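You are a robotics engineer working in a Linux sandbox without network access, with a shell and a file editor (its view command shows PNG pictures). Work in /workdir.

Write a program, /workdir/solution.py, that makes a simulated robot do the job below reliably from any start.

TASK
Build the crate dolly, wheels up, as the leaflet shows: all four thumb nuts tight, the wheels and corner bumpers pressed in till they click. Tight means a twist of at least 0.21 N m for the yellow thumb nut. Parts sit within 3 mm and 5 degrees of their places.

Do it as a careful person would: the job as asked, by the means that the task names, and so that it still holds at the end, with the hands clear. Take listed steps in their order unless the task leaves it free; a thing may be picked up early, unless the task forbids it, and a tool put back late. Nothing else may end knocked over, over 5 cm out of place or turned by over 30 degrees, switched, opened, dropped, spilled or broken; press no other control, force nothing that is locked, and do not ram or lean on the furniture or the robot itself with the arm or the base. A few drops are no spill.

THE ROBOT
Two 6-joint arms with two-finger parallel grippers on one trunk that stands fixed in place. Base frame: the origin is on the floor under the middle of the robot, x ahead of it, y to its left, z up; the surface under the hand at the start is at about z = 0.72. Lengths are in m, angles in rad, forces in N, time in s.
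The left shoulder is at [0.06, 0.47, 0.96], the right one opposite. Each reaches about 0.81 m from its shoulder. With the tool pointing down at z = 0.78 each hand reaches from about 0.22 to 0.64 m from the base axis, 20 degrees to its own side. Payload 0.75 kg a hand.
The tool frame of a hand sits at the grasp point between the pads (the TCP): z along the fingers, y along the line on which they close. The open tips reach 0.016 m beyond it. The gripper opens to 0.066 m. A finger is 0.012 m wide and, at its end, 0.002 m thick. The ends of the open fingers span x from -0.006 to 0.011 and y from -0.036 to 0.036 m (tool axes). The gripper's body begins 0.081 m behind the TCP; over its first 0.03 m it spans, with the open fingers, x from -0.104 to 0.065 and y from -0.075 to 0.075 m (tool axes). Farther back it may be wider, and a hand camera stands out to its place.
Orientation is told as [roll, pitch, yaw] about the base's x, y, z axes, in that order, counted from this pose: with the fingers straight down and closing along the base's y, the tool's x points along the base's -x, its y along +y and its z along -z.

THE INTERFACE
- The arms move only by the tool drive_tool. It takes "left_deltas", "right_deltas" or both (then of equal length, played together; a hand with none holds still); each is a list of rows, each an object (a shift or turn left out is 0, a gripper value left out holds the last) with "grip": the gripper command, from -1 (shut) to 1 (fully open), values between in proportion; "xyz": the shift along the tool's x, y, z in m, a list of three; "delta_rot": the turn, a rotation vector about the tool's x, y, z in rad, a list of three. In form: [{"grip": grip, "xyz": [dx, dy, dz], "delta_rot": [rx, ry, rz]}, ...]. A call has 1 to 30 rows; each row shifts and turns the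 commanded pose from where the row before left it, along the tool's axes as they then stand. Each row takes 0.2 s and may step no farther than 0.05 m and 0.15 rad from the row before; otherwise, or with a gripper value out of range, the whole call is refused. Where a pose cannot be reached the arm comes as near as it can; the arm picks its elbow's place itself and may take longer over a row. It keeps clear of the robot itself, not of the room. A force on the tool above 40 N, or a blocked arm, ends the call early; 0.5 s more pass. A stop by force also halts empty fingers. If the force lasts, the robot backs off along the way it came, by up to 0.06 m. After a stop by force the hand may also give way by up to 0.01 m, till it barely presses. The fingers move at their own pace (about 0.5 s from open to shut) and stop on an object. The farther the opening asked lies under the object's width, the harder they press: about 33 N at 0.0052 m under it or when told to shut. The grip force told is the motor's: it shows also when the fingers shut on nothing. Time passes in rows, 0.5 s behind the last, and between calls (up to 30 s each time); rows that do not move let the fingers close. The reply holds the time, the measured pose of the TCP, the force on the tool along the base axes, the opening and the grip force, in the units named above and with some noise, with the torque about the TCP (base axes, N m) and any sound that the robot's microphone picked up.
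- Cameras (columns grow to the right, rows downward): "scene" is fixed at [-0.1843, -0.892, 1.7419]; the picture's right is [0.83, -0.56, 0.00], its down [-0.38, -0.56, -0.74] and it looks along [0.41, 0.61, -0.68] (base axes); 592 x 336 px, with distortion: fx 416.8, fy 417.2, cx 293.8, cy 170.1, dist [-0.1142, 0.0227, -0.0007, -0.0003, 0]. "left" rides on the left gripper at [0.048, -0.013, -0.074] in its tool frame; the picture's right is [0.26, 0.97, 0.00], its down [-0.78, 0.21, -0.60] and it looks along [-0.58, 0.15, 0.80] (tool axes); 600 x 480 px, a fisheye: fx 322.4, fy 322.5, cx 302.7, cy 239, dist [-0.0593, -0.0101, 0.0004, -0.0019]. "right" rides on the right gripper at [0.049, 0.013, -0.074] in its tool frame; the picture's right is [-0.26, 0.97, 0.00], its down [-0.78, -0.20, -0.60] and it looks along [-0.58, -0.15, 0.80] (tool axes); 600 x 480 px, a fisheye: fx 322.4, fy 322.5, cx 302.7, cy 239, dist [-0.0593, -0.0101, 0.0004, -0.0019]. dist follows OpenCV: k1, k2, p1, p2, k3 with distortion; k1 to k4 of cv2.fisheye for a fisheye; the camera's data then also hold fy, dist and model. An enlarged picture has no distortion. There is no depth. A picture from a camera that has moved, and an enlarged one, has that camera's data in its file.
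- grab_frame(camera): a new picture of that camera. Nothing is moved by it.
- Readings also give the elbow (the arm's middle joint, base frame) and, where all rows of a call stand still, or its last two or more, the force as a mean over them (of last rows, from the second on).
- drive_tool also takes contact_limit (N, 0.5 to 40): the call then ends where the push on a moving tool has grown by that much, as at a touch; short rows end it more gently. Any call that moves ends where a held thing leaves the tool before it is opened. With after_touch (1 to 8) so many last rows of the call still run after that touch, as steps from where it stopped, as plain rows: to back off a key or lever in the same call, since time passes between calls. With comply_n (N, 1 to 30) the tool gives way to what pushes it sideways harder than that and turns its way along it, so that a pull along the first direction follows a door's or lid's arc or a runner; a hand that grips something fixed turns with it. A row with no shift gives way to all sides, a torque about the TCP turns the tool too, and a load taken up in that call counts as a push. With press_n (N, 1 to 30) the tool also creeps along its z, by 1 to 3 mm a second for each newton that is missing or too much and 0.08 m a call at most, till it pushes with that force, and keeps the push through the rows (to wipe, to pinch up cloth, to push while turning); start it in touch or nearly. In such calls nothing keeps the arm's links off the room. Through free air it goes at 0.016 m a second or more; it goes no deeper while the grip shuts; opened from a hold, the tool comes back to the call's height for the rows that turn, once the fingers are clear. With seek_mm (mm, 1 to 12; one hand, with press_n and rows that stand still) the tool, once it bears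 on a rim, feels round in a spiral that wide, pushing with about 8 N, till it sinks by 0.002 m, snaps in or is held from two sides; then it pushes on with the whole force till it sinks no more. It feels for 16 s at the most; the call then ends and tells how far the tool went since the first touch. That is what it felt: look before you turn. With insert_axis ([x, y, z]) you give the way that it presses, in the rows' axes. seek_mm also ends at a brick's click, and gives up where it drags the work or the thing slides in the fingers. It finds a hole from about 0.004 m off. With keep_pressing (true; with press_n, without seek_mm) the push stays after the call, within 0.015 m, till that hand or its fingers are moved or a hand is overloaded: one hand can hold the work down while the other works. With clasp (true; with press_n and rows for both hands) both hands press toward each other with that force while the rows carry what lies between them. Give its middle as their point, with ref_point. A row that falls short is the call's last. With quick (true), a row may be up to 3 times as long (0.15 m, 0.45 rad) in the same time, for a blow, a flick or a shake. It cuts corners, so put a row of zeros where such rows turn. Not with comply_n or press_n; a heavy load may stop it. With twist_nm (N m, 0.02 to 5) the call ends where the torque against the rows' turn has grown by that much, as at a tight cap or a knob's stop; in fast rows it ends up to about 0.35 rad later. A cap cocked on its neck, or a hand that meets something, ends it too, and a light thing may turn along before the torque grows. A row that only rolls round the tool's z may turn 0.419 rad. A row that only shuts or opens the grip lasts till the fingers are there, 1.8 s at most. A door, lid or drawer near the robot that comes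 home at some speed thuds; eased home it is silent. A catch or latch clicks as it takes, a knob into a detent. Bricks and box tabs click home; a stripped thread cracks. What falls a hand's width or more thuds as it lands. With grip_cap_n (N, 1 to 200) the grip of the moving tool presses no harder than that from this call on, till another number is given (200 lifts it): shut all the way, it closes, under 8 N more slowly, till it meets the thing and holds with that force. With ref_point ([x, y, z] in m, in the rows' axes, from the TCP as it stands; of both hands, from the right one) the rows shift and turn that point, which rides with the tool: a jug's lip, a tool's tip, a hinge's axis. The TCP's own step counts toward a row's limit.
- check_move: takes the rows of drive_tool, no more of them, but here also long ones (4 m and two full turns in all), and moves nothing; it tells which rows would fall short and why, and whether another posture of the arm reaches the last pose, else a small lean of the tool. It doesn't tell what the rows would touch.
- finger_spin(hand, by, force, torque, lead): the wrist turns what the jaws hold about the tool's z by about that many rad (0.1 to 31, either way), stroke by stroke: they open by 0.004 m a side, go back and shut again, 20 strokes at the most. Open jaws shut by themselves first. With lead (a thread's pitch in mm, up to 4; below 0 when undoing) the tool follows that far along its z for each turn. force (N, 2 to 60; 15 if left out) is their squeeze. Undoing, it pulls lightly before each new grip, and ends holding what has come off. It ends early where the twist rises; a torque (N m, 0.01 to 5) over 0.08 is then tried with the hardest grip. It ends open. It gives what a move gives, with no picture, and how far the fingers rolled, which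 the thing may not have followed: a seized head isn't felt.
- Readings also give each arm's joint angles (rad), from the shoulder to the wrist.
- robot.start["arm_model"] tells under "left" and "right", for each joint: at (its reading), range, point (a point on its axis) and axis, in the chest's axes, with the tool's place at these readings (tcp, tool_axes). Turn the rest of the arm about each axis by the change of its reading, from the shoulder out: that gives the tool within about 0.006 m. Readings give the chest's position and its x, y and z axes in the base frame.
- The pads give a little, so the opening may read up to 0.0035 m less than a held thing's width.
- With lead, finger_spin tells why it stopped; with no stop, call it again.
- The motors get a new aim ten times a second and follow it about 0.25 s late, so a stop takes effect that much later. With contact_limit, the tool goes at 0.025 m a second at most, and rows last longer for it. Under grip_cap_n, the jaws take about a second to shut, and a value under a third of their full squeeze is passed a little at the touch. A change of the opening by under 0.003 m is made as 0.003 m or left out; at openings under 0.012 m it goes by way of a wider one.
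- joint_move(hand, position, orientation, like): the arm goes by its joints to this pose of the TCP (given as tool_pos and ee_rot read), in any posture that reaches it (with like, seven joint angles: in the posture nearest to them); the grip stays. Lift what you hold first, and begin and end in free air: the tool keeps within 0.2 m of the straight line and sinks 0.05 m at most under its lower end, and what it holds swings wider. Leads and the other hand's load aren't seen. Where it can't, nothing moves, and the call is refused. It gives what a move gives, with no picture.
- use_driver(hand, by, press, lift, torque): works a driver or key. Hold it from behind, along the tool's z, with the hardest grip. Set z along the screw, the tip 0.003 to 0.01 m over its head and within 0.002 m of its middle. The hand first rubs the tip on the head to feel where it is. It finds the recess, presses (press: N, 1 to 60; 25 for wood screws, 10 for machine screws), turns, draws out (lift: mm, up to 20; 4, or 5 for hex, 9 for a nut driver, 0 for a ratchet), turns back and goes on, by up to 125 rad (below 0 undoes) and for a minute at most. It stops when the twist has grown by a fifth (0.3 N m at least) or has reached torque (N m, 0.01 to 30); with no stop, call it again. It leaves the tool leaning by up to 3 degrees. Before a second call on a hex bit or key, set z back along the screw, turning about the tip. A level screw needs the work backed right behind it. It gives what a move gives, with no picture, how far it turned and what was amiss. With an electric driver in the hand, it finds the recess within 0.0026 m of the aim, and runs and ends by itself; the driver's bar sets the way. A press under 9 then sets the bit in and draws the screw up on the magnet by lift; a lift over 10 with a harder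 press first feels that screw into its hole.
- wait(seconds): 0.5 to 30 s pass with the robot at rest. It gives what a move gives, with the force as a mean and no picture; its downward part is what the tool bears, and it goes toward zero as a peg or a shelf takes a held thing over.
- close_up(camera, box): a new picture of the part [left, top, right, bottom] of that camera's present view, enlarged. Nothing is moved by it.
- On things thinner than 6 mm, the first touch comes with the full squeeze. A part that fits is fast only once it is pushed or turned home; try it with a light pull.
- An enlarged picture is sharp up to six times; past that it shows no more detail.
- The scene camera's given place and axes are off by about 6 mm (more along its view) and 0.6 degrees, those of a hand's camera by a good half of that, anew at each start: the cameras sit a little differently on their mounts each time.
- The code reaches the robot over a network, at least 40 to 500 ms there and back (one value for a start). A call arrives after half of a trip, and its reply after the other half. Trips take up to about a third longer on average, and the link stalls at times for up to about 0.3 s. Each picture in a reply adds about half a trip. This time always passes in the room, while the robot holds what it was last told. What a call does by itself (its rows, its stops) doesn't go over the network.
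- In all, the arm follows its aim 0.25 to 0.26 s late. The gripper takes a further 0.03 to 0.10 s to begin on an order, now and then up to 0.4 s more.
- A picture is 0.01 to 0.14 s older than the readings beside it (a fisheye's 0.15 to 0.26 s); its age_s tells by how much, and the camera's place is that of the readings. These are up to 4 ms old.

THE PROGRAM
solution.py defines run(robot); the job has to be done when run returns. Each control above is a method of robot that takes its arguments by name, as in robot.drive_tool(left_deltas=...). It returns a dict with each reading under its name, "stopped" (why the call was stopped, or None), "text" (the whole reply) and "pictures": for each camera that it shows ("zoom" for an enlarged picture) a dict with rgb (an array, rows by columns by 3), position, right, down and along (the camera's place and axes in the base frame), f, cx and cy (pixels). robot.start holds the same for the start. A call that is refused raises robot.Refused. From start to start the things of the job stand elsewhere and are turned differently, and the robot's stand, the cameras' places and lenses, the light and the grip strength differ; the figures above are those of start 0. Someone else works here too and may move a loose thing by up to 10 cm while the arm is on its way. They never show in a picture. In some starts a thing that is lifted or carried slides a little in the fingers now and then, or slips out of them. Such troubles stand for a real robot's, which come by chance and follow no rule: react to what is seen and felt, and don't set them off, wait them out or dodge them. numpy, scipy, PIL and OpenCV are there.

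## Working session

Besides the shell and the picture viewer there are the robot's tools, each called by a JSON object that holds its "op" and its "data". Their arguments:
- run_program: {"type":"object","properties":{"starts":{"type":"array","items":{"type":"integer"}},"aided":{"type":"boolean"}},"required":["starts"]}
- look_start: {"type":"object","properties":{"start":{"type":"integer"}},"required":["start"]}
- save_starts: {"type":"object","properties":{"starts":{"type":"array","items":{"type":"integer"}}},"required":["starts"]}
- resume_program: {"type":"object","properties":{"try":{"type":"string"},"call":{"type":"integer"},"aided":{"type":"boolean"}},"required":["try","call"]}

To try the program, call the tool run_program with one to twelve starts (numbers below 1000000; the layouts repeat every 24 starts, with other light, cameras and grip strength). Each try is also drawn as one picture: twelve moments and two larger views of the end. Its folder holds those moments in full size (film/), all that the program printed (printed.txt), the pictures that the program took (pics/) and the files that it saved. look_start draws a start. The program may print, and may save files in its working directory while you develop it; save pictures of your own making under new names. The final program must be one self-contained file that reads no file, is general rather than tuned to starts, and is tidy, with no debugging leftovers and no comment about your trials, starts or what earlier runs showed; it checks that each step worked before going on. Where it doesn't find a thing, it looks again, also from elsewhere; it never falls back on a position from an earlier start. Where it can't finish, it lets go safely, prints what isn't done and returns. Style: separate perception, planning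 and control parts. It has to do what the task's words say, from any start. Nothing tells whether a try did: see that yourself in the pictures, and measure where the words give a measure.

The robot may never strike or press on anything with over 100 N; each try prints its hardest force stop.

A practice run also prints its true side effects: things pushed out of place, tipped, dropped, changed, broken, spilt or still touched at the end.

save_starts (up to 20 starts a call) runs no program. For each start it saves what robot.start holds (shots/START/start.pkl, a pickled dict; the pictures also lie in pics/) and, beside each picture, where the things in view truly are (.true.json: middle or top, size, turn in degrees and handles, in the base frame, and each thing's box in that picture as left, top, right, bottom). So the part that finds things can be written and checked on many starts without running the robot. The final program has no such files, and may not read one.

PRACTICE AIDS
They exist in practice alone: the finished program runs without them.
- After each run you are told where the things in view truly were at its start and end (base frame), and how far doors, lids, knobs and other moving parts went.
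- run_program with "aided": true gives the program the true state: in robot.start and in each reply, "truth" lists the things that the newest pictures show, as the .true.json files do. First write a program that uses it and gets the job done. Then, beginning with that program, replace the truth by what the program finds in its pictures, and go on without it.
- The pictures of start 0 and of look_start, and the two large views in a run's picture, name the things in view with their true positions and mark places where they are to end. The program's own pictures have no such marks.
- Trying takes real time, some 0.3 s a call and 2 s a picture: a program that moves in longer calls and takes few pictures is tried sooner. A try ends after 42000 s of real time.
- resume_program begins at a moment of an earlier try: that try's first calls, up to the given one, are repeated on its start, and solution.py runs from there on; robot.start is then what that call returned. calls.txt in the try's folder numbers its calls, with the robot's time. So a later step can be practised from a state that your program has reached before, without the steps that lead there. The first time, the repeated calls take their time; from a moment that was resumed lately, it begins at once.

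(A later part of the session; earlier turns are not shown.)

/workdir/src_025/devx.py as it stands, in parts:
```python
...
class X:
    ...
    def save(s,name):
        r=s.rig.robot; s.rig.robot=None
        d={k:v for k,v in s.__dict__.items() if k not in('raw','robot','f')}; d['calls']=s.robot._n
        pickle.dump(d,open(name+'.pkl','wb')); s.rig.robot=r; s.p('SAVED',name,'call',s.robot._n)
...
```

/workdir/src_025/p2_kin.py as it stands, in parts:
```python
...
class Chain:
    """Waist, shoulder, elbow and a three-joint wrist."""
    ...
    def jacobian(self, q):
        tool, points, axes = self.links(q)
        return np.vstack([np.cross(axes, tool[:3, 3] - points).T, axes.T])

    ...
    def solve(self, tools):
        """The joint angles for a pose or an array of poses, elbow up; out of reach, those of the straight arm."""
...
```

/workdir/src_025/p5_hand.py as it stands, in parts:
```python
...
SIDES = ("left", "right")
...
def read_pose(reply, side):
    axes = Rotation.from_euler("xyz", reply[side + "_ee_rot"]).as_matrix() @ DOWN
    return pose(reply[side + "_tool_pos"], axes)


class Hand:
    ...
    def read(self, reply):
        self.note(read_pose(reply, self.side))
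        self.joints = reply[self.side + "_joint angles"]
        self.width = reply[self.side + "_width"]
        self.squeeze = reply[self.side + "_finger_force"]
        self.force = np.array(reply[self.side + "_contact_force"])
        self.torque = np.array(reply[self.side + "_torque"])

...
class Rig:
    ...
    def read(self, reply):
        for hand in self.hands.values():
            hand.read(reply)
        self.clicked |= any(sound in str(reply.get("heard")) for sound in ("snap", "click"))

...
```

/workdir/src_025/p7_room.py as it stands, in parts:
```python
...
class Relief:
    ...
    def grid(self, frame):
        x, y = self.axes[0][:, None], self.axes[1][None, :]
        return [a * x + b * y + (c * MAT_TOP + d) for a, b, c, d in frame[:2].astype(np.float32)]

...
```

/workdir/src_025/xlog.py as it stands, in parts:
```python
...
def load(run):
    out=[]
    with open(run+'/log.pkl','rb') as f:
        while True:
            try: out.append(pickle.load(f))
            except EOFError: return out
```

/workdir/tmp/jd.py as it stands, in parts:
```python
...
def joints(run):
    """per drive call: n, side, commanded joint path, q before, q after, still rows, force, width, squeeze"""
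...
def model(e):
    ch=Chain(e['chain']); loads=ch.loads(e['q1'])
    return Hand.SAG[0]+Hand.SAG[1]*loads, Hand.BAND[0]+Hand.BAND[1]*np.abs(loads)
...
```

```bash
cd /workdir/tmp; cat > jd2.py <<'EOF'
from jd import *
rows=[]
for d in sorted(glob.glob('/workdir/runs/02[3-6]_*')):
    run=d.split('/')[-1]
    X=open(d+'/x.txt').read().split('\n'); go={int(l.split()[0]) for l in X if len(l.split())>1 and l.split()[1]=='go'}
    for e in joints(run):
        if e['n'] in go and not e['odd'] and not e['grip']:
            P=e['path']; sag,band=model(e)
            if len(P)<7: continue
            dv=P[-3]-P[-5]; d1=P[-3]-P[-4]
            if (np.abs(dv[[1,2,4]])>0.012).all() and (np.sign(dv)==np.sign(d1))[[1,2,4]].all():
                rows.append(np.r_[e['q1'],(P[-1]-e['q1']),np.sign(dv),band,sag])
R=np.array(rows); np.save('R.npy',R); print(len(R))
bend=R[:,2]-.1974
for lo,hi in((0,.4),(.4,.55),(.55,.7),(.7,.85),(.85,1.0),(1.0,1.2),(1.2,1.5),(1.5,2),(2,3)):
    m=(bend>lo)&(bend<=hi)
    if m.sum()<12: continue
    A=np.c_[R[m][:,[13,14,16]],np.ones(m.sum())]; Y=R[m][:,[7,8,10]]*1000
    co=np.linalg.lstsq(A,Y,rcond=None)[0]
    print(lo,hi,m.sum(),'way2',co[0],'way3',co[1],'way5',co[2],'const',co[3],'res',(Y-A@co).std(0),'model band2 %.1f'%(R[m][:,19].mean()*1000),'sag',R[m][:,[25,26,28]].mean(0)*1000)
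EOF
python3 jd2.py
```

```text
493
0.4 0.55 17 way2 [-4.  -7.1  2. ] way3 [ 0.4  2.8 -1.3] way5 [-0.4 -2.8  1.3] const [-4.  -7.1  2. ] res [12.5 24.8 12.7] model band2 16.1 sag [-27.4  -7.3   1.5]
0.55 0.7 63 way2 [-5.  -6.7  1.8] way3 [ 0.   2.9 -2.3] way5 [-0.  -2.9  2.3] const [-5.  -6.7  1.8] res [ 9.1 16.1 10.5] model band2 15.9 sag [-26.9  -7.1   1.5]
0.7 0.85 74 way2 [16.  -1.8  2.3] way3 [ 0.3  2.2 -1.3] way5 [-0.3 -2.2  1.3] const [-24.  -11.1   1.7] res [ 8.2 13.8  8.5] model band2 15.4 sag [-26.1  -6.9   1.5]
0.85 1.0 94 way2 [16.5 -2.7  2.8] way3 [ 0.4  2.9 -1.4] way5 [-0.4 -2.9  1.4] const [-25.2  -8.5   0.9] res [ 7.8 10.4  7.6] model band2 14.8 sag [-25.1  -6.8   1.5]
1.0 1.2 61 way2 [19.4 -6.9  3.1] way3 [ 0.4  2.1 -1.1] way5 [-0.4 -2.1  1.1] const [-28.4  -3.6  -0.2] res [6.2 7.7 6.3] model band2 14.3 sag [-24.2  -6.5   1.5]
1.2 1.5 101 way2 [13.4 -2.   1. ] way3 [2.  1.9 0.2] way5 [ 1.6 -2.2  1.7] const [-21.7  -8.    3.1] res [7.2 7.6 6.2] model band2 13.1 sag [-22.3  -6.1   1.5]
1.5 2 74 way2 [ 7.4 -0.2  3.1] way3 [-2.3  6.  -0.5] way5 [-0.5 -2.1  3.9] const [-19.   -7.6   4.5] res [8.6 9.  8.1] model band2 11.3 sag [-19.2  -5.2   1.5]
```

```bash
cd /workdir/tmp; cat > jd3.py <<'EOF'
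from jd import *
K=np.array([43, 265, 227, 10.4, 37, 10.4])
def parts(e):
    ch=Chain(e['chain']); J=ch.jacobian(e['q1']); tau=-J.T@np.r_[e['F'],e['M']]; sag,band=model(e)
    return J,tau,e['path'][-1]-e['q1']-sag,sag
if __name__=='__main__':
    run,side,a,b=sys.argv[1],sys.argv[2],int(sys.argv[3]),int(sys.argv[4])
    for e in joints(run):
        if e['side']==side and a<=e['n']<=b:
            J,tau,err,sag=parts(e); i=[1,2,4]; rad=np.array([math.cos(e['q1'][0]),math.sin(e['q1'][0]),0])
            x=J@(err+sag); dx=J@(e['path'][-1]-e['path'][0])
            print(e['n'],'%2d'%(len(e['path'])-1),'dc',(e['path'][-1]-e['path'][0])[i]*1000,'dq',(e['q1']-e['q0'])[i]*1000,'err',err[i]*1000,'tau',tau[i].round(2).tolist(),'tau/K',(tau/K)[i]*1000,'x r,z',np.array([x[:3]@rad,x[2]])*1000,'bend %.2f'%(e['q1'][2]-.1974))
EOF
python3 jd3.py 026_start115 left 822 882 | awk '$1<842 || $1>872'
```

```text
822  3 dc [ -6.5 -11.3  -6.3] dq [ 0.5 -1.1 -2.1] err [ 5.  -3.3 -3.3] tau [0.06, 0.42, 0.3] tau/K [0.2 1.8 8.2] x r,z [ 7.  15.7] bend 0.60
823 15 dc [-18.5   1.4   9.1] dq [-4.9  5.   7.2] err [-8.7 -6.9 -1.4] tau [-2.33, -0.72, 0.61] tau/K [-8.8 -3.2 16.4] x r,z [ 9.9 24.5] bend 0.61
825  2 dc [ 36.7 -15.8  -0.6] dq [ 15.2 -30.8   7.9] err [12.9  8.1 -9.9] tau [-1.16, -2.97, -2.58] tau/K [ -4.4 -13.1 -69.8] x r,z [3.9 7.9] bend 0.58
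826  2 dc [-33.4  20.2 -10.3] dq [ -3.4  15.7 -10.6] err [-17.2  12.6  -9.7] tau [0.69, 4.06, 3.84] tau/K [  2.6  17.9 103.7] x r,z [ 7.8 23.9] bend 0.59
827  2 dc [-2.9  3.3  7.9] dq [-3.5  6.7  4.4] err [-16.6   9.1  -6.2] tau [-0.51, 1.84, 2.37] tau/K [-1.9  8.1 64. ] x r,z [ 7.9 24.4] bend 0.60
828  1 dc [0. 0. 0.] dq [-2.1  3.4 -2.9] err [-14.5   5.7  -3.3] tau [1.57, 2.78, 2.04] tau/K [ 5.9 12.2 55. ] x r,z [ 7.9 24.2] bend 0.60
829 15 dc [28.   2.5 -3.1] dq [-2.7 10.4 -7.8] err [16.2 -2.1  1.4] tau [2.45, 1.52, 0.35] tau/K [9.2 6.7 9.5] x r,z [3.9 8.8] bend 0.61
830  3 dc [-15.8   5.1  -9.7] dq [ -2.2  15.9 -13.5] err [  2.5 -12.9   5.2] tau [0.5, 2.31, 2.08] tau/K [ 1.9 10.2 56.1] x r,z [ 8.6 19.6] bend 0.63
831  2 dc [ 18.  -20.   12.4] dq [ -1.6 -10.1   6.6] err [ 22.1 -22.8  11. ] tau [-0.66, -1.91, -1.62] tau/K [ -2.5  -8.4 -43.9] x r,z [ 6.7 11.4] bend 0.62
832 15 dc [ 3.  -9.8  8.1] dq [ 12.1 -19.2  10.5] err [ 13.1 -13.3   8.6] tau [-0.19, 0.25, 0.47] tau/K [-0.7  1.1 12.8] x r,z [ 6.1 13.9] bend 0.60
834  2 dc [-35.7  26.   -8.8] dq [-17.7  28.1  -7.1] err [ -5.  -15.4   7. ] tau [1.12, 3.98, 3.45] tau/K [ 4.2 17.5 93.2] x r,z [10.1 24.7] bend 0.63
835  2 dc [ 33.1 -22.4   7.4] dq [-1.  -7.9  2.3] err [ 29.2 -29.9  12. ] tau [-2.15, -4.06, -3.02] tau/K [ -8.1 -17.9 -81.8] x r,z [7.1 9.3] bend 0.62
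836  2 dc [ 5.7 -6.9  2. ] dq [ 1.9 -2.  -0.6] err [ 33.  -34.7  14.7] tau [-1.44, -3.74, -3.12] tau/K [ -5.4 -16.5 -84.2] x r,z [7.3 8.5] bend 0.62
837  1 dc [0. 0. 0.] dq [ 4.4 -8.3  7.1] err [ 28.6 -26.4   7.6] tau [-1.41, -3.79, -3.06] tau/K [ -5.3 -16.7 -82.7] x r,z [7.1 8.6] bend 0.61
838 15 dc [9.  3.  0.2] dq [ 10.2 -15.8  -5.4] err [27.5 -7.6 13.2] tau [2.46, 1.55, 0.42] tau/K [ 9.3  6.8 11.3] x r,z [1. 4.] bend 0.59
839  3 dc [-16.9 -10.7  -9.5] dq [-2.7  0.8 -2.6] err [ 13.3 -19.    6.3] tau [-0.17, -0.19, -0.23] tau/K [-0.7 -0.9 -6.3] x r,z [ 7.9 15.5] bend 0.59
840  2 dc [-23.   23.   12.7] dq [ 1.5  6.8 14.4] err [-11.3  -2.9   4.7] tau [0.26, 3.77, 3.99] tau/K [  1.   16.6 107.9] x r,z [ 8.1 24.8] bend 0.60
841 15 dc [-1.5  0.6 -3.9] dq [-11.   15.3  -2.3] err [ -1.9 -17.6   3.1] tau [-1.52, -0.35, 0.5] tau/K [-5.7 -1.5 13.4] x r,z [10.8 23.5] bend 0.62
873  2 dc [-0.  -0.1  0.9] dq [ 0.7 -1.   1.6] err [ 22.9   8.5 -11.1] tau [7.01, 4.0, 0.43] tau/K [26.4 17.6 11.7] x r,z [2.3 2. ] bend 0.53
874  3 dc [-12.9 -28.2  15.9] dq [ -0.6 -15.3   3.1] err [10.7 -4.3  1.7] tau [-2.31, -3.55, -2.61] tau/K [ -8.7 -15.7 -70.5] x r,z [ 5.2 13. ] bend 0.51
875  2 dc [-29.5  28.7 -28.6] dq [  0.1  20.4 -26.5] err [-18.9   4.   -0.4] tau [1.19, 4.35, 4.08] tau/K [  4.5  19.2 110.3] x r,z [ 8.8 27.9] bend 0.53
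876  2 dc [-5.5  7.3 15.3] dq [-6.9 11.2 14.5] err [-17.6   0.1   0.4] tau [-0.97, 1.08, 1.84] tau/K [-3.7  4.7 49.9] x r,z [ 9.4 27.9] bend 0.55
877 15 dc [-1.3 -0.2 -5.9] dq [-9.2 -5.  -2. ] err [-9.7  4.9 -3.5] tau [0.89, 3.43, 3.32] tau/K [ 3.4 15.1 89.7] x r,z [ 7.2 22.1] bend 0.54
879  2 dc [ 46.6   1.4 -15.6] dq [ 11.7  17.6 -22.8] err [ 25.2 -11.4   3.7] tau [1.95, 1.26, 0.19] tau/K [7.4 5.6 5.1] x r,z [4.4 6.5] bend 0.56
880  2 dc [-22.6 -29.    7.9] dq [ -2.7 -22.5   6.1] err [  5.3 -17.8   5.5] tau [-1.81, -1.84, -0.92] tau/K [ -6.8  -8.1 -24.8] x r,z [ 9.1 20.1] bend 0.54
881  2 dc [22.1 23.5  1.4] dq [ 1.7 33.5 -8.9] err [ 25.5 -28.   15.8] tau [1.35, 1.61, 0.91] tau/K [ 5.1  7.1 24.6] x r,z [ 6.5 11. ] bend 0.57
882  1 dc [0. 0. 0.] dq [ 0.9 -0.1 -1.2] err [ 24.7 -27.8  17.1] tau [2.65, 2.31, 1.04] tau/K [10.  10.2 28. ] x r,z [ 6.4 11.5] bend 0.57
```

```bash
cd /workdir/tmp; cat > jd4.py <<'EOF'
from jd import *
rows=[]
for k,d in enumerate(sorted(glob.glob('/workdir/runs/02[3-6]_*'))):
    run=d.split('/')[-1]
    X=open(d+'/x.txt').read().split('\n'); tagged={int(l.split()[0]) for l in X if len(l.split())>1 and l.split()[1] in('turn','press','lower','free','lead')}
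    prev={}
    for e in joints(run):
        P=e['path']; sag,band=model(e)
        if len(P)==3 and not e['odd'] and not e['grip'] and e['n'] not in tagged:
            rows.append(np.r_[e['q1'],P[-1]-e['q1']-sag,P[-1]-P[0],e['q1']-e['q0'],band,2*k+(e['side']=='left'),e['n'],e['sq']])
R=np.array(rows); np.save('R.npy',R); print(len(R))
import matplotlib; matplotlib.use('Agg'); import matplotlib.pyplot as plt
bend=R[:,2]-.1974; E=R[:,6:12]*1000; DQ=R[:,18:24]*1000
fig,ax=plt.subplots(2,4,figsize=(16,8))
for i,(lo,hi) in enumerate(((0,.6),(.6,.8),(.8,1.2),(1.2,3))):
    m=(bend>lo)&(bend<=hi)
    ax[0,i].scatter(E[m,1],E[m,2],c=np.clip(DQ[m,2],-4,4),s=5,cmap='coolwarm'); ax[0,i].set_title('e3 vs e2 (col dq3) bend %s-%s'%(lo,hi)); ax[0,i].axis([-45,45,-50,50]); ax[0,i].grid()
    ax[1,i].scatter(E[m,1],E[m,2],c=np.clip(DQ[m,1],-4,4),s=5,cmap='coolwarm'); ax[1,i].set_title('(col dq2)'); ax[1,i].axis([-45,45,-50,50]); ax[1,i].grid()
plt.tight_layout(); plt.savefig('a.png',dpi=90)
EOF
python3 jd4.py
```

```text
15415Traceback (most recent call last):
  File "/workdir/tmp/jd4.py", line 12, in <module>
    import matplotlib; matplotlib.use('Agg'); import matplotlib.pyplot as plt
    ^^^^^^^^^^^^^^^^^
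ModuleNotFoundError: No module named 'matplotlib'
```

View /workdir/tmp/a.png

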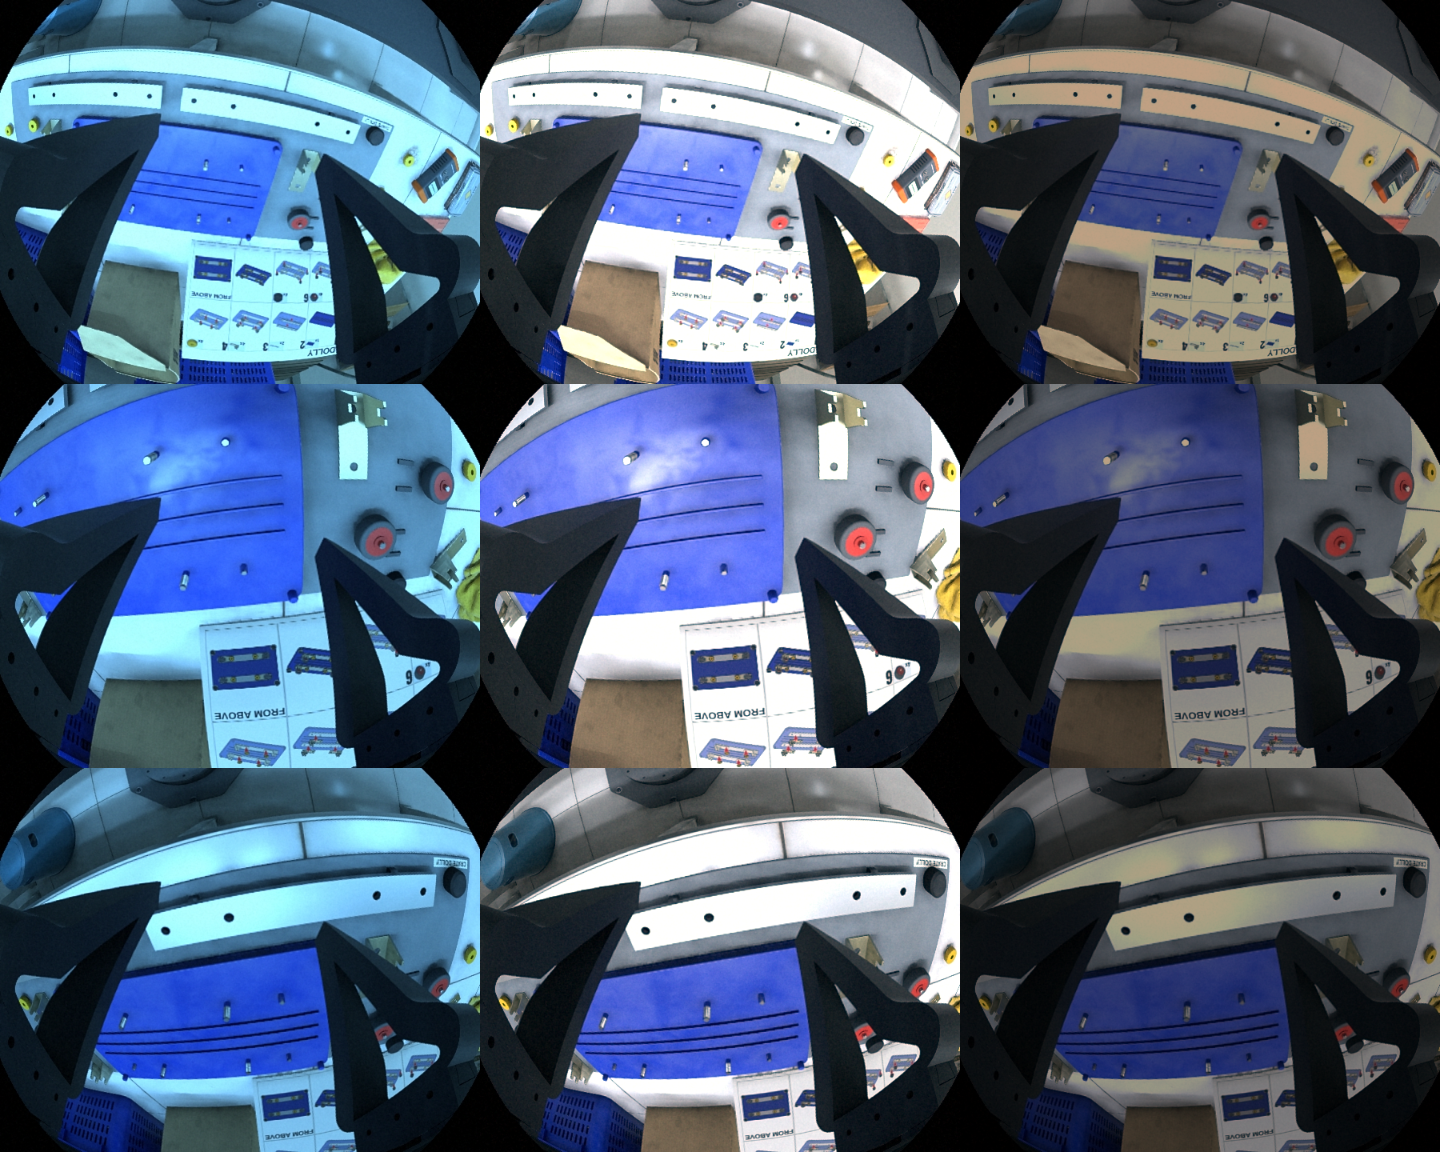

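```bash
cd /workdir/tmp; cat > jd5.py <<'EOF'
import numpy as np
np.set_printoptions(precision=2,suppress=True,linewidth=220)
R=np.load('R.npy'); bend=R[:,2]-.1974; E=R[:,6:12]*1000; DC=R[:,12:18]*1000; DQ=R[:,18:24]*1000; ID=R[:,30]; N=R[:,31]
pair=np.flatnonzero((ID[1:]==ID[:-1])&(N[1:]==N[:-1]+1))+1
for lo,hi in((0,.45),(.45,.6),(.6,.75),(.75,.9),(.9,1.2),(1.2,1.6),(1.6,3)):
    p=pair[(bend[pair]>lo)&(bend[pair]<=hi)&(np.abs(DQ[pair,2])>3)&(np.abs(DQ[pair-1,2])>3)]
    if len(p)<20: continue
    w=np.sign(DQ[:,2])
    A=np.c_[w[p]-w[p-1],E[p,1]-E[p-1,1],DC[p,2],DC[p-1,2]]; y=E[p,2]-E[p-1,2]
    co=np.linalg.lstsq(A,y,rcond=None)[0]; c2=np.linalg.lstsq(A[:,:2],y,rcond=None)[0];c1=np.linalg.lstsq(A[:,:1],y,rcond=None)[0]
    print(lo,hi,len(p),'e3: way,e2,dc,dcprev',co,'res %.1f'%(y-A@co).std(),'| way,e2',c2,'%.1f'%(y-A[:,:2]@c2).std(),'| way',c1,'%.1f'%(y-A[:,:1]@c1).std())
print()
for lo,hi in((0,.45),(.45,.6),(.6,.75),(.75,.9),(.9,1.2),(1.2,1.6),(1.6,3)):
    ok=(np.abs(DQ[:,[1,2]])>[1.5,3]).all(1)
    p=pair[(bend[pair]>lo)&(bend[pair]<=hi)&ok[pair]&ok[pair-1]]
    if len(p)<20: continue
    w=np.sign(DQ[:,[1,2,4]]); A=w[p]-w[p-1]; Y=(E[p]-E[p-1])[:,[1,2,4]]
    co=np.linalg.lstsq(A,Y,rcond=None)[0]; res=Y-A@co; ev,vec=np.linalg.eigh(np.cov(res.T))
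    print(lo,hi,len(p),'way2',co[0],'way3',co[1],'way5',co[2],'res',np.sqrt(ev),vec[:,2])
EOF
python3 jd5.py
```

```text
0 0.45 156 e3: way,e2,dc,dcprev [-5.02 -0.29  0.03 -0.22] res 10.9 | way,e2 [-4.37 -0.41] 11.8 | way [-1.89] 13.4
0.45 0.6 417 e3: way,e2,dc,dcprev [-3.7  -0.19  0.26 -0.21] res 7.9 | way,e2 [-1.21 -0.26] 8.8 | way [0.11] 9.9
0.6 0.75 625 e3: way,e2,dc,dcprev [-2.44 -0.12  0.35 -0.21] res 6.1 | way,e2 [ 0.6  -0.18] 7.2 | way [1.46] 7.8
0.75 0.9 417 e3: way,e2,dc,dcprev [-1.18 -0.04  0.36 -0.24] res 5.1 | way,e2 [ 2.36 -0.09] 6.3 | way [2.65] 6.5
0.9 1.2 414 e3: way,e2,dc,dcprev [-0.96 -0.03  0.42 -0.21] res 4.4 | way,e2 [ 3.15 -0.06] 5.6 | way [3.36] 5.7
1.2 1.6 338 e3: way,e2,dc,dcprev [ 0.23 -0.03  0.39 -0.19] res 3.5 | way,e2 [ 3.99 -0.04] 4.4 | way [4.05] 4.5
1.6 3 145 e3: way,e2,dc,dcprev [ 2.58  0.04  0.12 -0.2 ] res 3.1 | way,e2 [4.41 0.02] 3.8 | way [4.36] 3.8

0 0.45 113 way2 [11.51 -0.8   0.64] way3 [-0.67 -0.36  1.88] way5 [-1.6   2.35 -1.43] res [ 2.46  9.18 19.01] [-0.54  0.73 -0.43]
0.45 0.6 247 way2 [11.37  0.36 -0.3 ] way3 [0.77 1.83 1.13] way5 [-0.62  2.14 -1.05] res [ 2.69  8.45 14.84] [-0.78  0.53 -0.33]
0.6 0.75 337 way2 [12.57 -0.2   0.11] way3 [0.92 1.68 1.48] way5 [-0.2   0.72 -0.32] res [ 2.83  6.99 12.53] [-0.8   0.51 -0.32]
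0.75 0.9 176 way2 [11.85  1.12 -0.64] way3 [-1.75  4.33  0.44] way5 [-1.54  1.45 -0.08] res [ 2.87  6.33 10.69] [-0.84  0.45 -0.29]
0.9 1.2 160 way2 [11.68  0.73 -0.72] way3 [-1.08  4.55  0.8 ] way5 [-1.38  1.09 -0.01] res [3.17 6.56 8.66] [-0.91  0.32 -0.27]
1.2 1.6 106 way2 [11.49  0.95 -1.59] way3 [0.74 4.48 0.92] way5 [-0.96  0.09  0.7 ] res [2.14 5.08 6.8 ] [-0.82  0.42 -0.38]
1.6 3 43 way2 [ 9.05  1.84 -0.89] way3 [-0.41  4.58  1.32] way5 [-0.93 -0.07  0.82] res [3.1  4.87 5.47] [-0.53  0.5  -0.68]
```

```bash
cd /workdir/tmp; cat > jd6.py <<'EOF'
from jd import *
def dataset(pat='02[3-6]_*'):
    if os.path.exists('JD.pkl'): return pickle.load(open('JD.pkl','rb'))
    seqs=[]
    for d in sorted(glob.glob('/workdir/runs/'+pat)):
        run=d.split('/')[-1]
        X=open(d+'/x.txt').read().split('\n'); tag=lambda *t:{int(l.split()[0]) for l in X if len(l.split())>1 and l.split()[1] in t}
        contact=tag('turn','press','lower','free','lead')|{n-1 for n in tag('hooked')}; go=tag('go')
        J=joints(run)
        for side in SIDES:
            seq=[]
            for e in J:
                if e['side']!=side: continue
                e['sag'],e['band']=model(e); e['J']=Chain(e['chain']).jacobian(e['q1']); e['run']=run
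                e['free']=not(e['odd'] or e['grip'] or e['n'] in contact); e['go']=e['n'] in go; e['small']=e['free'] and len(e['path'])==3
                seq.append(e)
            seqs.append(seq)
    pickle.dump(seqs,open('JD.pkl','wb')); return seqs
if __name__=='__main__':
    S=dataset(); np.set_printoptions(precision=2)
    # grip-only calls with empty jaws after a free move
    D=[]
    for seq in S:
        for a,b in zip(seq,seq[1:]):
            if a['free'] and b['grip'] and len(b['path'])==2 and b['sq']<2 and a['sq']<2 and b['n']-a['n']<3:
                D.append(np.r_[b['q1'][2]-.1974,(b['q1']-b['q0'])*1000,b['J']@(b['q1']-b['q0'])*1000])
    D=np.array(D)
    for lo,hi in((0,.6),(.6,.9),(.9,1.3),(1.3,3)):
        m=(D[:,0]>lo)&(D[:,0]<=hi); print(lo,hi,m.sum(),D[m,1:7].std(0),D[m,7:].std(0))
    # joint readings against my IK
    L=list(load('/workdir/runs/026_start115')); ch=Chain(np.array(L[0][3]['chest position'])+L[0][3]['arm_model']['left']['point'][1])
    for n,name,kw,r,t in L:
        if 873<n<883 and name!='grab_frame': print(n,np.array(r['left_joint angles'])*1000,ch.solve(read_pose(r,'left'))*1000, np.array(r['left_elbow'])*1000)
    print(L[881][3]['text'])
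EOF
python3 jd6.py
```

```text
0 0.6 48 [0.62 3.3  6.32 2.23 6.   2.04] [0.64 0.59 1.93 3.29 3.76 1.74]
0.6 0.9 133 [0.46 2.32 4.19 2.11 4.65 2.61] [0.61 0.51 1.23 3.   3.22 2.28]
0.9 1.3 153 [0.68 1.99 3.3  2.84 3.56 3.19] [0.62 0.56 0.96 2.71 3.14 2.51]
1.3 3 358 [1.2  1.37 1.88 3.76 2.79 5.02] [0.49 0.55 0.64 2.9  2.68 2.58]
874 [  956.  1070.     0.   714.    68.  1374. -2772.] [-956.69 1070.07  711.46  -69.14 1376.22 2770.28] [ 227.9  231.9 1052.1]
875 [  956.  1070.     0.   733.    70.  1347. -2773.] [-956.34 1070.14  731.86  -71.4  1349.73 2772.79] [ 227.9  231.9 1052.1]
876 [  955.  1065.     0.   744.    75.  1363. -2772.] [-955.11 1063.24  743.02  -75.63 1364.19 2772.1 ] [ 227.9  231.9 1054. ]
877 [ 955. 1056.    0.  737.   54. 1361. 2635.] [ -954.27  1054.03   738.     -53.57  1362.22 -2635.48] [ 228.   233.  1056.1]
879 [ 955. 1066.    0.  756.   54. 1339. 2632.] [ -954.54  1065.69   755.62   -54.99  1339.39 -2632.17] [ 228.1  232.  1053.1]
880 [ 953. 1065.    0.  731.   56. 1346. 2630.] [ -953.41  1062.99   733.13   -55.1   1345.5  -2629.49] [ 229.   233.  1052.9]
881 [ 953. 1066.    0.  764.   54. 1337. 2637.] [ -953.41  1064.7    766.65   -54.5   1336.56 -2639.  ] [ 228.9  232.1 1052.9]
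882 [ 951. 1066.    0.  764.   51. 1335. 2620.] [ -951.46  1065.57   766.51   -51.31  1335.33 -2620.79] [ 229.   233.1 1053.1]
time: 1361.1
left_tool_pos: [0.385, -0.0058, 0.7762]
left_ee_rot: [0.059, 0.002, 1.699]
left_contact_force: [3.1, -4.8, 0.9]
left_torque: [0.15, 0.17, -0.03]
left_width: 0.042
left_finger_force: 0.5
left_joint angles: [0.953, 1.066, 0.0, 0.764, 0.054, 1.337, 2.637]
left_elbow: [0.2289, 0.2321, 1.0529]
right_tool_pos: [0.3406, -0.2676, 0.7694]
right_ee_rot: [0.031, -0.096, -0.113]
right_contact_force: [0.5, -2.5, 0.5]
right_torque: [-0.06, -0.04, -0.04]
right_width: 0.0112
right_finger_force: 28.6
right_joint angles: [0.651, 0.365, 0.0, 2.194, -0.093, 0.492, 0.841]
right_elbow: [0.19, -0.3711, 1.2191]
left joints allow a turn about the tool's z of: [5.585, -0.349]
chest position: [0.0002, -0.0, 0.9599]
chest axes: [[1.0, 0.0, -0.0001], [0.0, 1.0, 0.0001], [0.0001, -0.0001, 1.0]]
```

```bash
cd /workdir/tmp; cat > jd7.py <<'EOF'
from jd6 import *
S=dataset(); np.set_printoptions(precision=2)
V=np.array([0,1,-2,0,1,0.])
def play(e,lo,hi):
    q=e['q0'].copy(); way=np.zeros(6)
    for c in e['path'][1:]:
        n=np.clip(q,c-hi,c-lo); way=np.where(n!=q,np.sign(n-q),way); q=n
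    return q,way
def run(common=.15,own=.35,split=0.,sing=.3,half=.5,clip=.02,seqs=S):
    out=[]
    for seq in seqs:
        trim=np.zeros((2,6))
        for e in seq:
            if not e['free']: continue
            if e['go']: trim*=half
            lo,hi=e['sag']-e['band']+trim[0],e['sag']+e['band']+trim[1]
            mid=(lo+hi)/2; lo,hi=np.minimum(lo,mid),np.maximum(hi,mid)
            q,way=play(e,lo,hi); short=q-e['q1']
            if e['small']: out.append(np.r_[e['q1'][2]-.1974,e['J']@short*1000])
            r=split*(V@short)/6*V
            s=np.clip(short-r,-clip,clip); share=(way+1)/2
            trim+=s*(common+own*np.array([1-share,share]))+sing*r
            trim=np.clip(trim,-.035,.035)
    O=np.array(out); res=[]
    for lo,hi in((0,.6),(.6,.9),(.9,1.3),(1.3,3)):
        m=(O[:,0]>lo)&(O[:,0]<=hi); xy=np.hypot(O[m,1],O[m,2]); z=np.abs(O[m,3])
        res.append('xy %.2f %.2f z %.2f %.2f'%(xy.mean(),np.percentile(xy,99),z.mean(),np.percentile(z,99)))
    return ' | '.join(res)
if __name__=='__main__':
  for kw in [{},dict(common=0,own=0),dict(common=.1,own=.1),dict(common=.3,own=.1),dict(common=.1,own=.2),dict(split=1),dict(split=1,sing=0),dict(split=1,sing=.6),dict(split=1,common=.1,own=.15),dict(split=1,common=.2,own=.15),dict(split=1,common=.1,own=.15,half=1),dict(split=1,common=.03,own=.05,half=1)]:
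    print(run(**kw),kw,flush=True)
EOF
python3 jd7.py
```

```text
xy 1.26 5.09 z 1.54 7.22 | xy 1.13 4.05 z 1.19 4.66 | xy 1.05 3.32 z 0.92 3.72 | xy 1.03 3.60 z 0.80 3.78 {}
xy 2.11 6.45 z 2.61 10.68 | xy 1.93 6.79 z 2.23 10.02 | xy 1.95 7.62 z 2.02 10.61 | xy 2.05 7.71 z 2.09 9.40 {'common': 0, 'own': 0}
xy 1.25 5.01 z 1.49 6.59 | xy 1.19 4.65 z 1.28 5.38 | xy 1.16 4.21 z 1.10 4.97 | xy 1.23 4.42 z 1.10 4.87 {'common': 0.1, 'own': 0.1}
xy 1.17 5.15 z 1.42 6.56 | xy 1.06 3.90 z 1.09 4.37 | xy 1.01 3.45 z 0.88 3.74 | xy 1.03 3.60 z 0.78 3.48 {'common': 0.3, 'own': 0.1}
xy 1.26 5.15 z 1.51 6.98 | xy 1.14 4.30 z 1.23 4.80 | xy 1.09 3.72 z 1.00 4.22 | xy 1.13 4.02 z 0.96 4.42 {'common': 0.1, 'own': 0.2}
xy 1.13 4.85 z 1.38 6.00 | xy 1.06 3.42 z 1.07 4.19 | xy 1.04 3.29 z 0.87 3.62 | xy 1.06 3.45 z 0.77 3.50 {'split': 1}
xy 1.52 5.69 z 1.83 9.38 | xy 1.44 4.86 z 1.33 5.91 | xy 1.48 5.43 z 1.10 4.86 | xy 1.51 5.64 z 0.93 4.28 {'split': 1, 'sing': 0}
xy 1.20 5.63 z 1.50 7.38 | xy 1.03 3.51 z 1.07 4.27 | xy 0.99 3.13 z 0.85 3.58 | xy 0.99 3.10 z 0.76 3.54 {'split': 1, 'sing': 0.6}
xy 1.19 5.79 z 1.46 6.97 | xy 1.10 4.26 z 1.20 4.90 | xy 1.08 4.01 z 1.02 4.60 | xy 1.15 3.99 z 1.02 4.59 {'split': 1, 'common': 0.1, 'own': 0.15}
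xy 1.13 5.19 z 1.39 6.17 | xy 1.06 3.85 z 1.11 4.35 | xy 1.04 3.58 z 0.92 4.14 | xy 1.08 3.78 z 0.85 3.78 {'split': 1, 'common': 0.2, 'own': 0.15}
xy 1.21 5.89 z 1.48 7.03 | xy 1.09 4.13 z 1.13 4.58 | xy 1.07 4.02 z 0.96 4.56 | xy 1.12 4.00 z 0.81 3.66 {'split': 1, 'common': 0.1, 'own': 0.15, 'half': 1}
xy 1.35 6.67 z 1.73 8.44 | xy 1.18 4.76 z 1.33 5.87 | xy 1.16 5.37 z 1.17 7.85 | xy 1.25 4.70 z 1.04 4.92 {'split': 1, 'common': 0.03, 'own': 0.05, 'half': 1}
```

```bash
cd /workdir/tmp; cat > jd8.py <<'EOF'
from jd7 import *
rows=[]
for seq in S:
    trim=np.zeros((2,6)); prev=None
    for e in seq:
        if not e['free']: prev=None; continue
        if e['go']: trim*=.5
        lo,hi=e['sag']-e['band']+trim[0],e['sag']+e['band']+trim[1]
        mid=(lo+hi)/2; lo,hi=np.minimum(lo,mid),np.maximum(hi,mid)
        q,way=play(e,lo,hi); short=q-e['q1']; dc=e['path'][-1]-e['path'][0]
        if e['small'] and prev is not None and prev[0]: rows.append(np.r_[e['q1'][2]-.1974,short,q-e['q0'],dc,way*1e-3,prev[1],prev[2],e['J']@short,e['J']@dc,e['J']@prev[2],e['q1'][0]])
        prev=(e['small'],short,dc)
        s=np.clip(short,-.02,.02); share=(way+1)/2
        trim+=s*(.3+.1*np.array([1-share,share]))
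R=np.array(rows); b=R[:,0]; G=lambda k:R[:,1+6*k:7+6*k]*1000
for lo,hi in((0,.7),(1.1,3)):
  m=(b>lo)&(b<=hi); print(lo,hi,m.sum())
  for j in range(6):
    A=np.c_[G(1)[m,j],G(2)[m,j],G(3)[m,j],G(4)[m,j],G(5)[m,j],G(2)[m,1]*(j!=1),G(1)[m,1]*(j!=1),G(5)[m,1]*(j!=1),np.ones(m.sum())]; y=G(0)[m,j]
    co=np.linalg.lstsq(A,y,rcond=None)[0]; print(' j',j+1,'dq,dc,way,prevshort,prevdc,dc2,dq2,prevdc2,1',co,'%.2f -> %.2f'%(y.std(),(y-A@co).std()))
  c,s=np.cos(R[m,-1]),np.sin(R[m,-1]); rot=lambda X:np.c_[c*X[:,0]+s*X[:,1],-s*X[:,0]+c*X[:,1],X[:,2],c*X[:,3]+s*X[:,4],-s*X[:,3]+c*X[:,4],X[:,5]]
  X=rot(G(6)[m]); print(' cart std',X.std(0)); print(np.corrcoef(G(0)[m].T))
EOF
python3 jd8.py
```

```text
0 0.7 2183
 j 1 dq,dc,way,prevshort,prevdc,dc2,dq2,prevdc2,1 [ 0.53 -0.04 -0.28  0.06 -0.06 -0.01  0.02 -0.   -0.01] 1.28 -> 1.09
 j 2 dq,dc,way,prevshort,prevdc,dc2,dq2,prevdc2,1 [ 0.22 -0.02 -0.87  0.21 -0.02  0.    0.    0.   -0.3 ] 3.78 -> 3.51
 j 3 dq,dc,way,prevshort,prevdc,dc2,dq2,prevdc2,1 [ 0.47 -0.34 -1.67  0.08 -0.05 -0.06  0.01  0.01 -0.13] 8.09 -> 7.45
 j 4 dq,dc,way,prevshort,prevdc,dc2,dq2,prevdc2,1 [ 0.17  0.   -0.41 -0.05 -0.02  0.01 -0.02  0.   -0.03] 2.29 -> 2.27
 j 5 dq,dc,way,prevshort,prevdc,dc2,dq2,prevdc2,1 [ 0.23 -0.17 -0.85 -0.03 -0.03  0.03  0.06 -0.    0.25] 5.80 -> 5.69
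 j 6 dq,dc,way,prevshort,prevdc,dc2,dq2,prevdc2,1 [ 0.17  0.08 -0.55 -0.02 -0.01 -0.01  0.02 -0.01  0.13] 2.92 -> 2.88
 cart std [1.01 0.72 1.66 2.06 4.06 2.51]
[[ 1.    0.05 -0.05 -0.29  0.05  0.31]
 [ 0.05  1.   -0.75 -0.03  0.64  0.01]
 [-0.05 -0.75  1.    0.04 -0.84 -0.03]
 [-0.29 -0.03  0.04  1.   -0.02 -0.46]
 [ 0.05  0.64 -0.84 -0.02  1.    0.01]
 [ 0.31  0.01 -0.03 -0.46  0.01  1.  ]]
1.1 3 3538
 j 1 dq,dc,way,prevshort,prevdc,dc2,dq2,prevdc2,1 [ 0.23 -0.05 -0.31  0.38 -0.02 -0.    0.01 -0.   -0.03] 2.01 -> 1.68
 j 2 dq,dc,way,prevshort,prevdc,dc2,dq2,prevdc2,1 [ 0.15 -0.03  0.13  0.37 -0.02  0.    0.    0.   -0.34] 2.35 -> 1.87
 j 3 dq,dc,way,prevshort,prevdc,dc2,dq2,prevdc2,1 [ 0.14 -0.08 -0.36  0.3  -0.03 -0.01  0.03  0.    0.1 ] 2.99 -> 2.76
 j 4 dq,dc,way,prevshort,prevdc,dc2,dq2,prevdc2,1 [ 0.13 -0.12 -0.36  0.11 -0.02  0.01 -0.03  0.01 -0.02] 3.54 -> 3.49
 j 5 dq,dc,way,prevshort,prevdc,dc2,dq2,prevdc2,1 [ 0.14 -0.06 -0.79  0.2  -0.03  0.02 -0.03 -0.01  0.25] 3.60 -> 3.48
 j 6 dq,dc,way,prevshort,prevdc,dc2,dq2,prevdc2,1 [ 0.19 -0.15 -0.65  0.18 -0.03 -0.02  0.06 -0.01 -0.  ] 4.63 -> 4.47
 cart std [0.91 0.94 1.04 2.25 3.6  3.13]
[[ 1.    0.05  0.02 -0.23 -0.05  0.34]
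 [ 0.05  1.   -0.34 -0.01  0.12  0.06]
 [ 0.02 -0.34  1.    0.   -0.54 -0.02]
 [-0.23 -0.01  0.    1.   -0.   -0.72]
 [-0.05  0.12 -0.54 -0.    1.   -0.01]
 [ 0.34  0.06 -0.02 -0.72 -0.01  1.  ]]
```

```bash
cd /workdir/tmp; cat > jd9.py <<'EOF'
from jd6 import *
from scipy.optimize import minimize
S=[[e for e in seq if e['free']] for seq in dataset()]; np.set_printoptions(precision=2)
T=max(map(len,S)); N=len(S); K=6
P=np.zeros((T,N,K,6)); Q0,Q1,SAG,BAND=(np.zeros((T,N,6)) for _ in range(4)); JJ=np.zeros((T,N,6,6)); GO,SM=np.zeros((2,T,N),bool)
for i,seq in enumerate(S):
    for t,e in enumerate(seq):
        p=e['path'][1:]; Q0[t,i]=e['q0'] if len(p)<=K else p[-K-1]-e['sag']-e['band']*np.sign(p[-K-1]-e['path'][0])
        p=p[-K:]; P[t,i]=np.vstack([p,np.repeat(p[-1:],K-len(p),0)]); Q1[t,i],SAG[t,i],BAND[t,i],JJ[t,i],GO[t,i],SM[t,i]=e['q1'],e['sag'],e['band'],e['J'],e['go'],e['small']
BEND=np.maximum(Q1[...,2]-.1974,.2); V=np.array([0,1,-2,0,1,0.])
D=dict(common=.15,own=.35,split=0,sing=.3,half=.5,halfb=.5,b1=1,b2=1,b3=1,b4=1,b5=1,d3=0,d2=0,frac=1,own2=.35,lim=10,gocommon=0)
def run(full=False,**kw):
    k=type('k',(),{**D,**kw}); off=np.zeros((N,6)); wid=np.zeros((N,6)); E=np.zeros((T,N,6))
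    scale=np.array([k.b1,k.b2,k.b3,k.b4,k.b5,k.b4]); own=np.array([k.own,k.own2,k.own,k.own,k.own,k.own])
    for t in range(T):
        off[GO[t]]*=k.half; wid[GO[t]]*=k.halfb
        band=np.maximum(BAND[t]*scale-np.array([0,k.d2,k.d3,0,0,0])*1e-3/BEND[t][:,None]+wid,0); q=Q0[t]; way=np.zeros((N,6))
        for j in range(K):
            c=P[t,:,j]-SAG[t]-off; n=np.clip(q,c-band,c+band); way=np.where(n!=q,np.sign(n-q),way); q=n
        q=np.where(SM[t][:,None],Q0[t]+(q-Q0[t])*k.frac,q)
        short=q-Q1[t]; E[t]=np.einsum('nij,nj->ni',JJ[t],short)*1000
        r=k.split*(short@V)[:,None]/6*V; s=np.clip(short-r,-.02,.02)
        off+=s*(k.common+k.gocommon*GO[t][:,None])+np.clip(k.sing*r,-.02,.02); wid+=s*way*own/2; wid=np.clip(wid,-k.lim*BAND[t],k.lim*BAND[t]); off=np.clip(off,-.035,.035)
    if not full: return np.mean(np.minimum(np.linalg.norm(E[SM][:,:3],axis=1),8)**2)**.5
    res=[]
    for lo,hi in((0,.6),(.6,.9),(.9,1.3),(1.3,3)):
        m=SM&(BEND>lo)&(BEND<=hi); xy=np.hypot(E[m][:,0],E[m][:,1]); z=np.abs(E[m][:,2])
        res.append('xy %.2f %.2f z %.2f %.2f'%(xy.mean(),np.percentile(xy,99),z.mean(),np.percentile(z,99)))
    return ' | '.join(res)
if __name__=='__main__':
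    import time; t=time.time(); print(run(common=.325),run(True,common=.325),time.time()-t)
    x0=dict(common=.5,own=.1,own2=.2,split=.5,sing=.4,half=.7,halfb=.9,b1=1,b2=1,b3=1,b4=1,b5=1,d3=1,d2=.5,frac=.9,gocommon=.2)
    names=list(x0); f=lambda x:run(**dict(zip(names,x)))
    r=minimize(f,list(x0.values()),method='L-BFGS-B',options=dict(eps=.01,maxiter=25))
    best=dict(zip(names,r.x.round(2).tolist())); print(r.fun,best); print(run(True,**best))
EOF
time python3 jd9.py
```

```text
2.000640906370178 xy 1.25 4.55 z 1.64 6.97 | xy 1.13 4.05 z 1.23 5.07 | xy 1.07 3.36 z 0.96 3.98 | xy 1.04 3.60 z 0.80 3.78 0.1784207820892334
1.7195117220912561 {'common': 0.39, 'own': 0.23, 'own2': 0.2, 'split': 0.74, 'sing': 0.36, 'half': 0.73, 'halfb': 0.34, 'b1': 1.38, 'b2': 1.01, 'b3': 1.13, 'b4': 0.84, 'b5': 0.53, 'd3': 1.05, 'd2': 0.39, 'frac': 0.83, 'gocommon': 0.03}
xy 1.06 3.94 z 1.41 5.83 | xy 0.97 3.33 z 1.02 4.07 | xy 0.94 2.92 z 0.85 3.67 | xy 0.92 2.99 z 0.69 2.90
real	3m2.969s
user	3m3.970s
sys	0m0.259s
```

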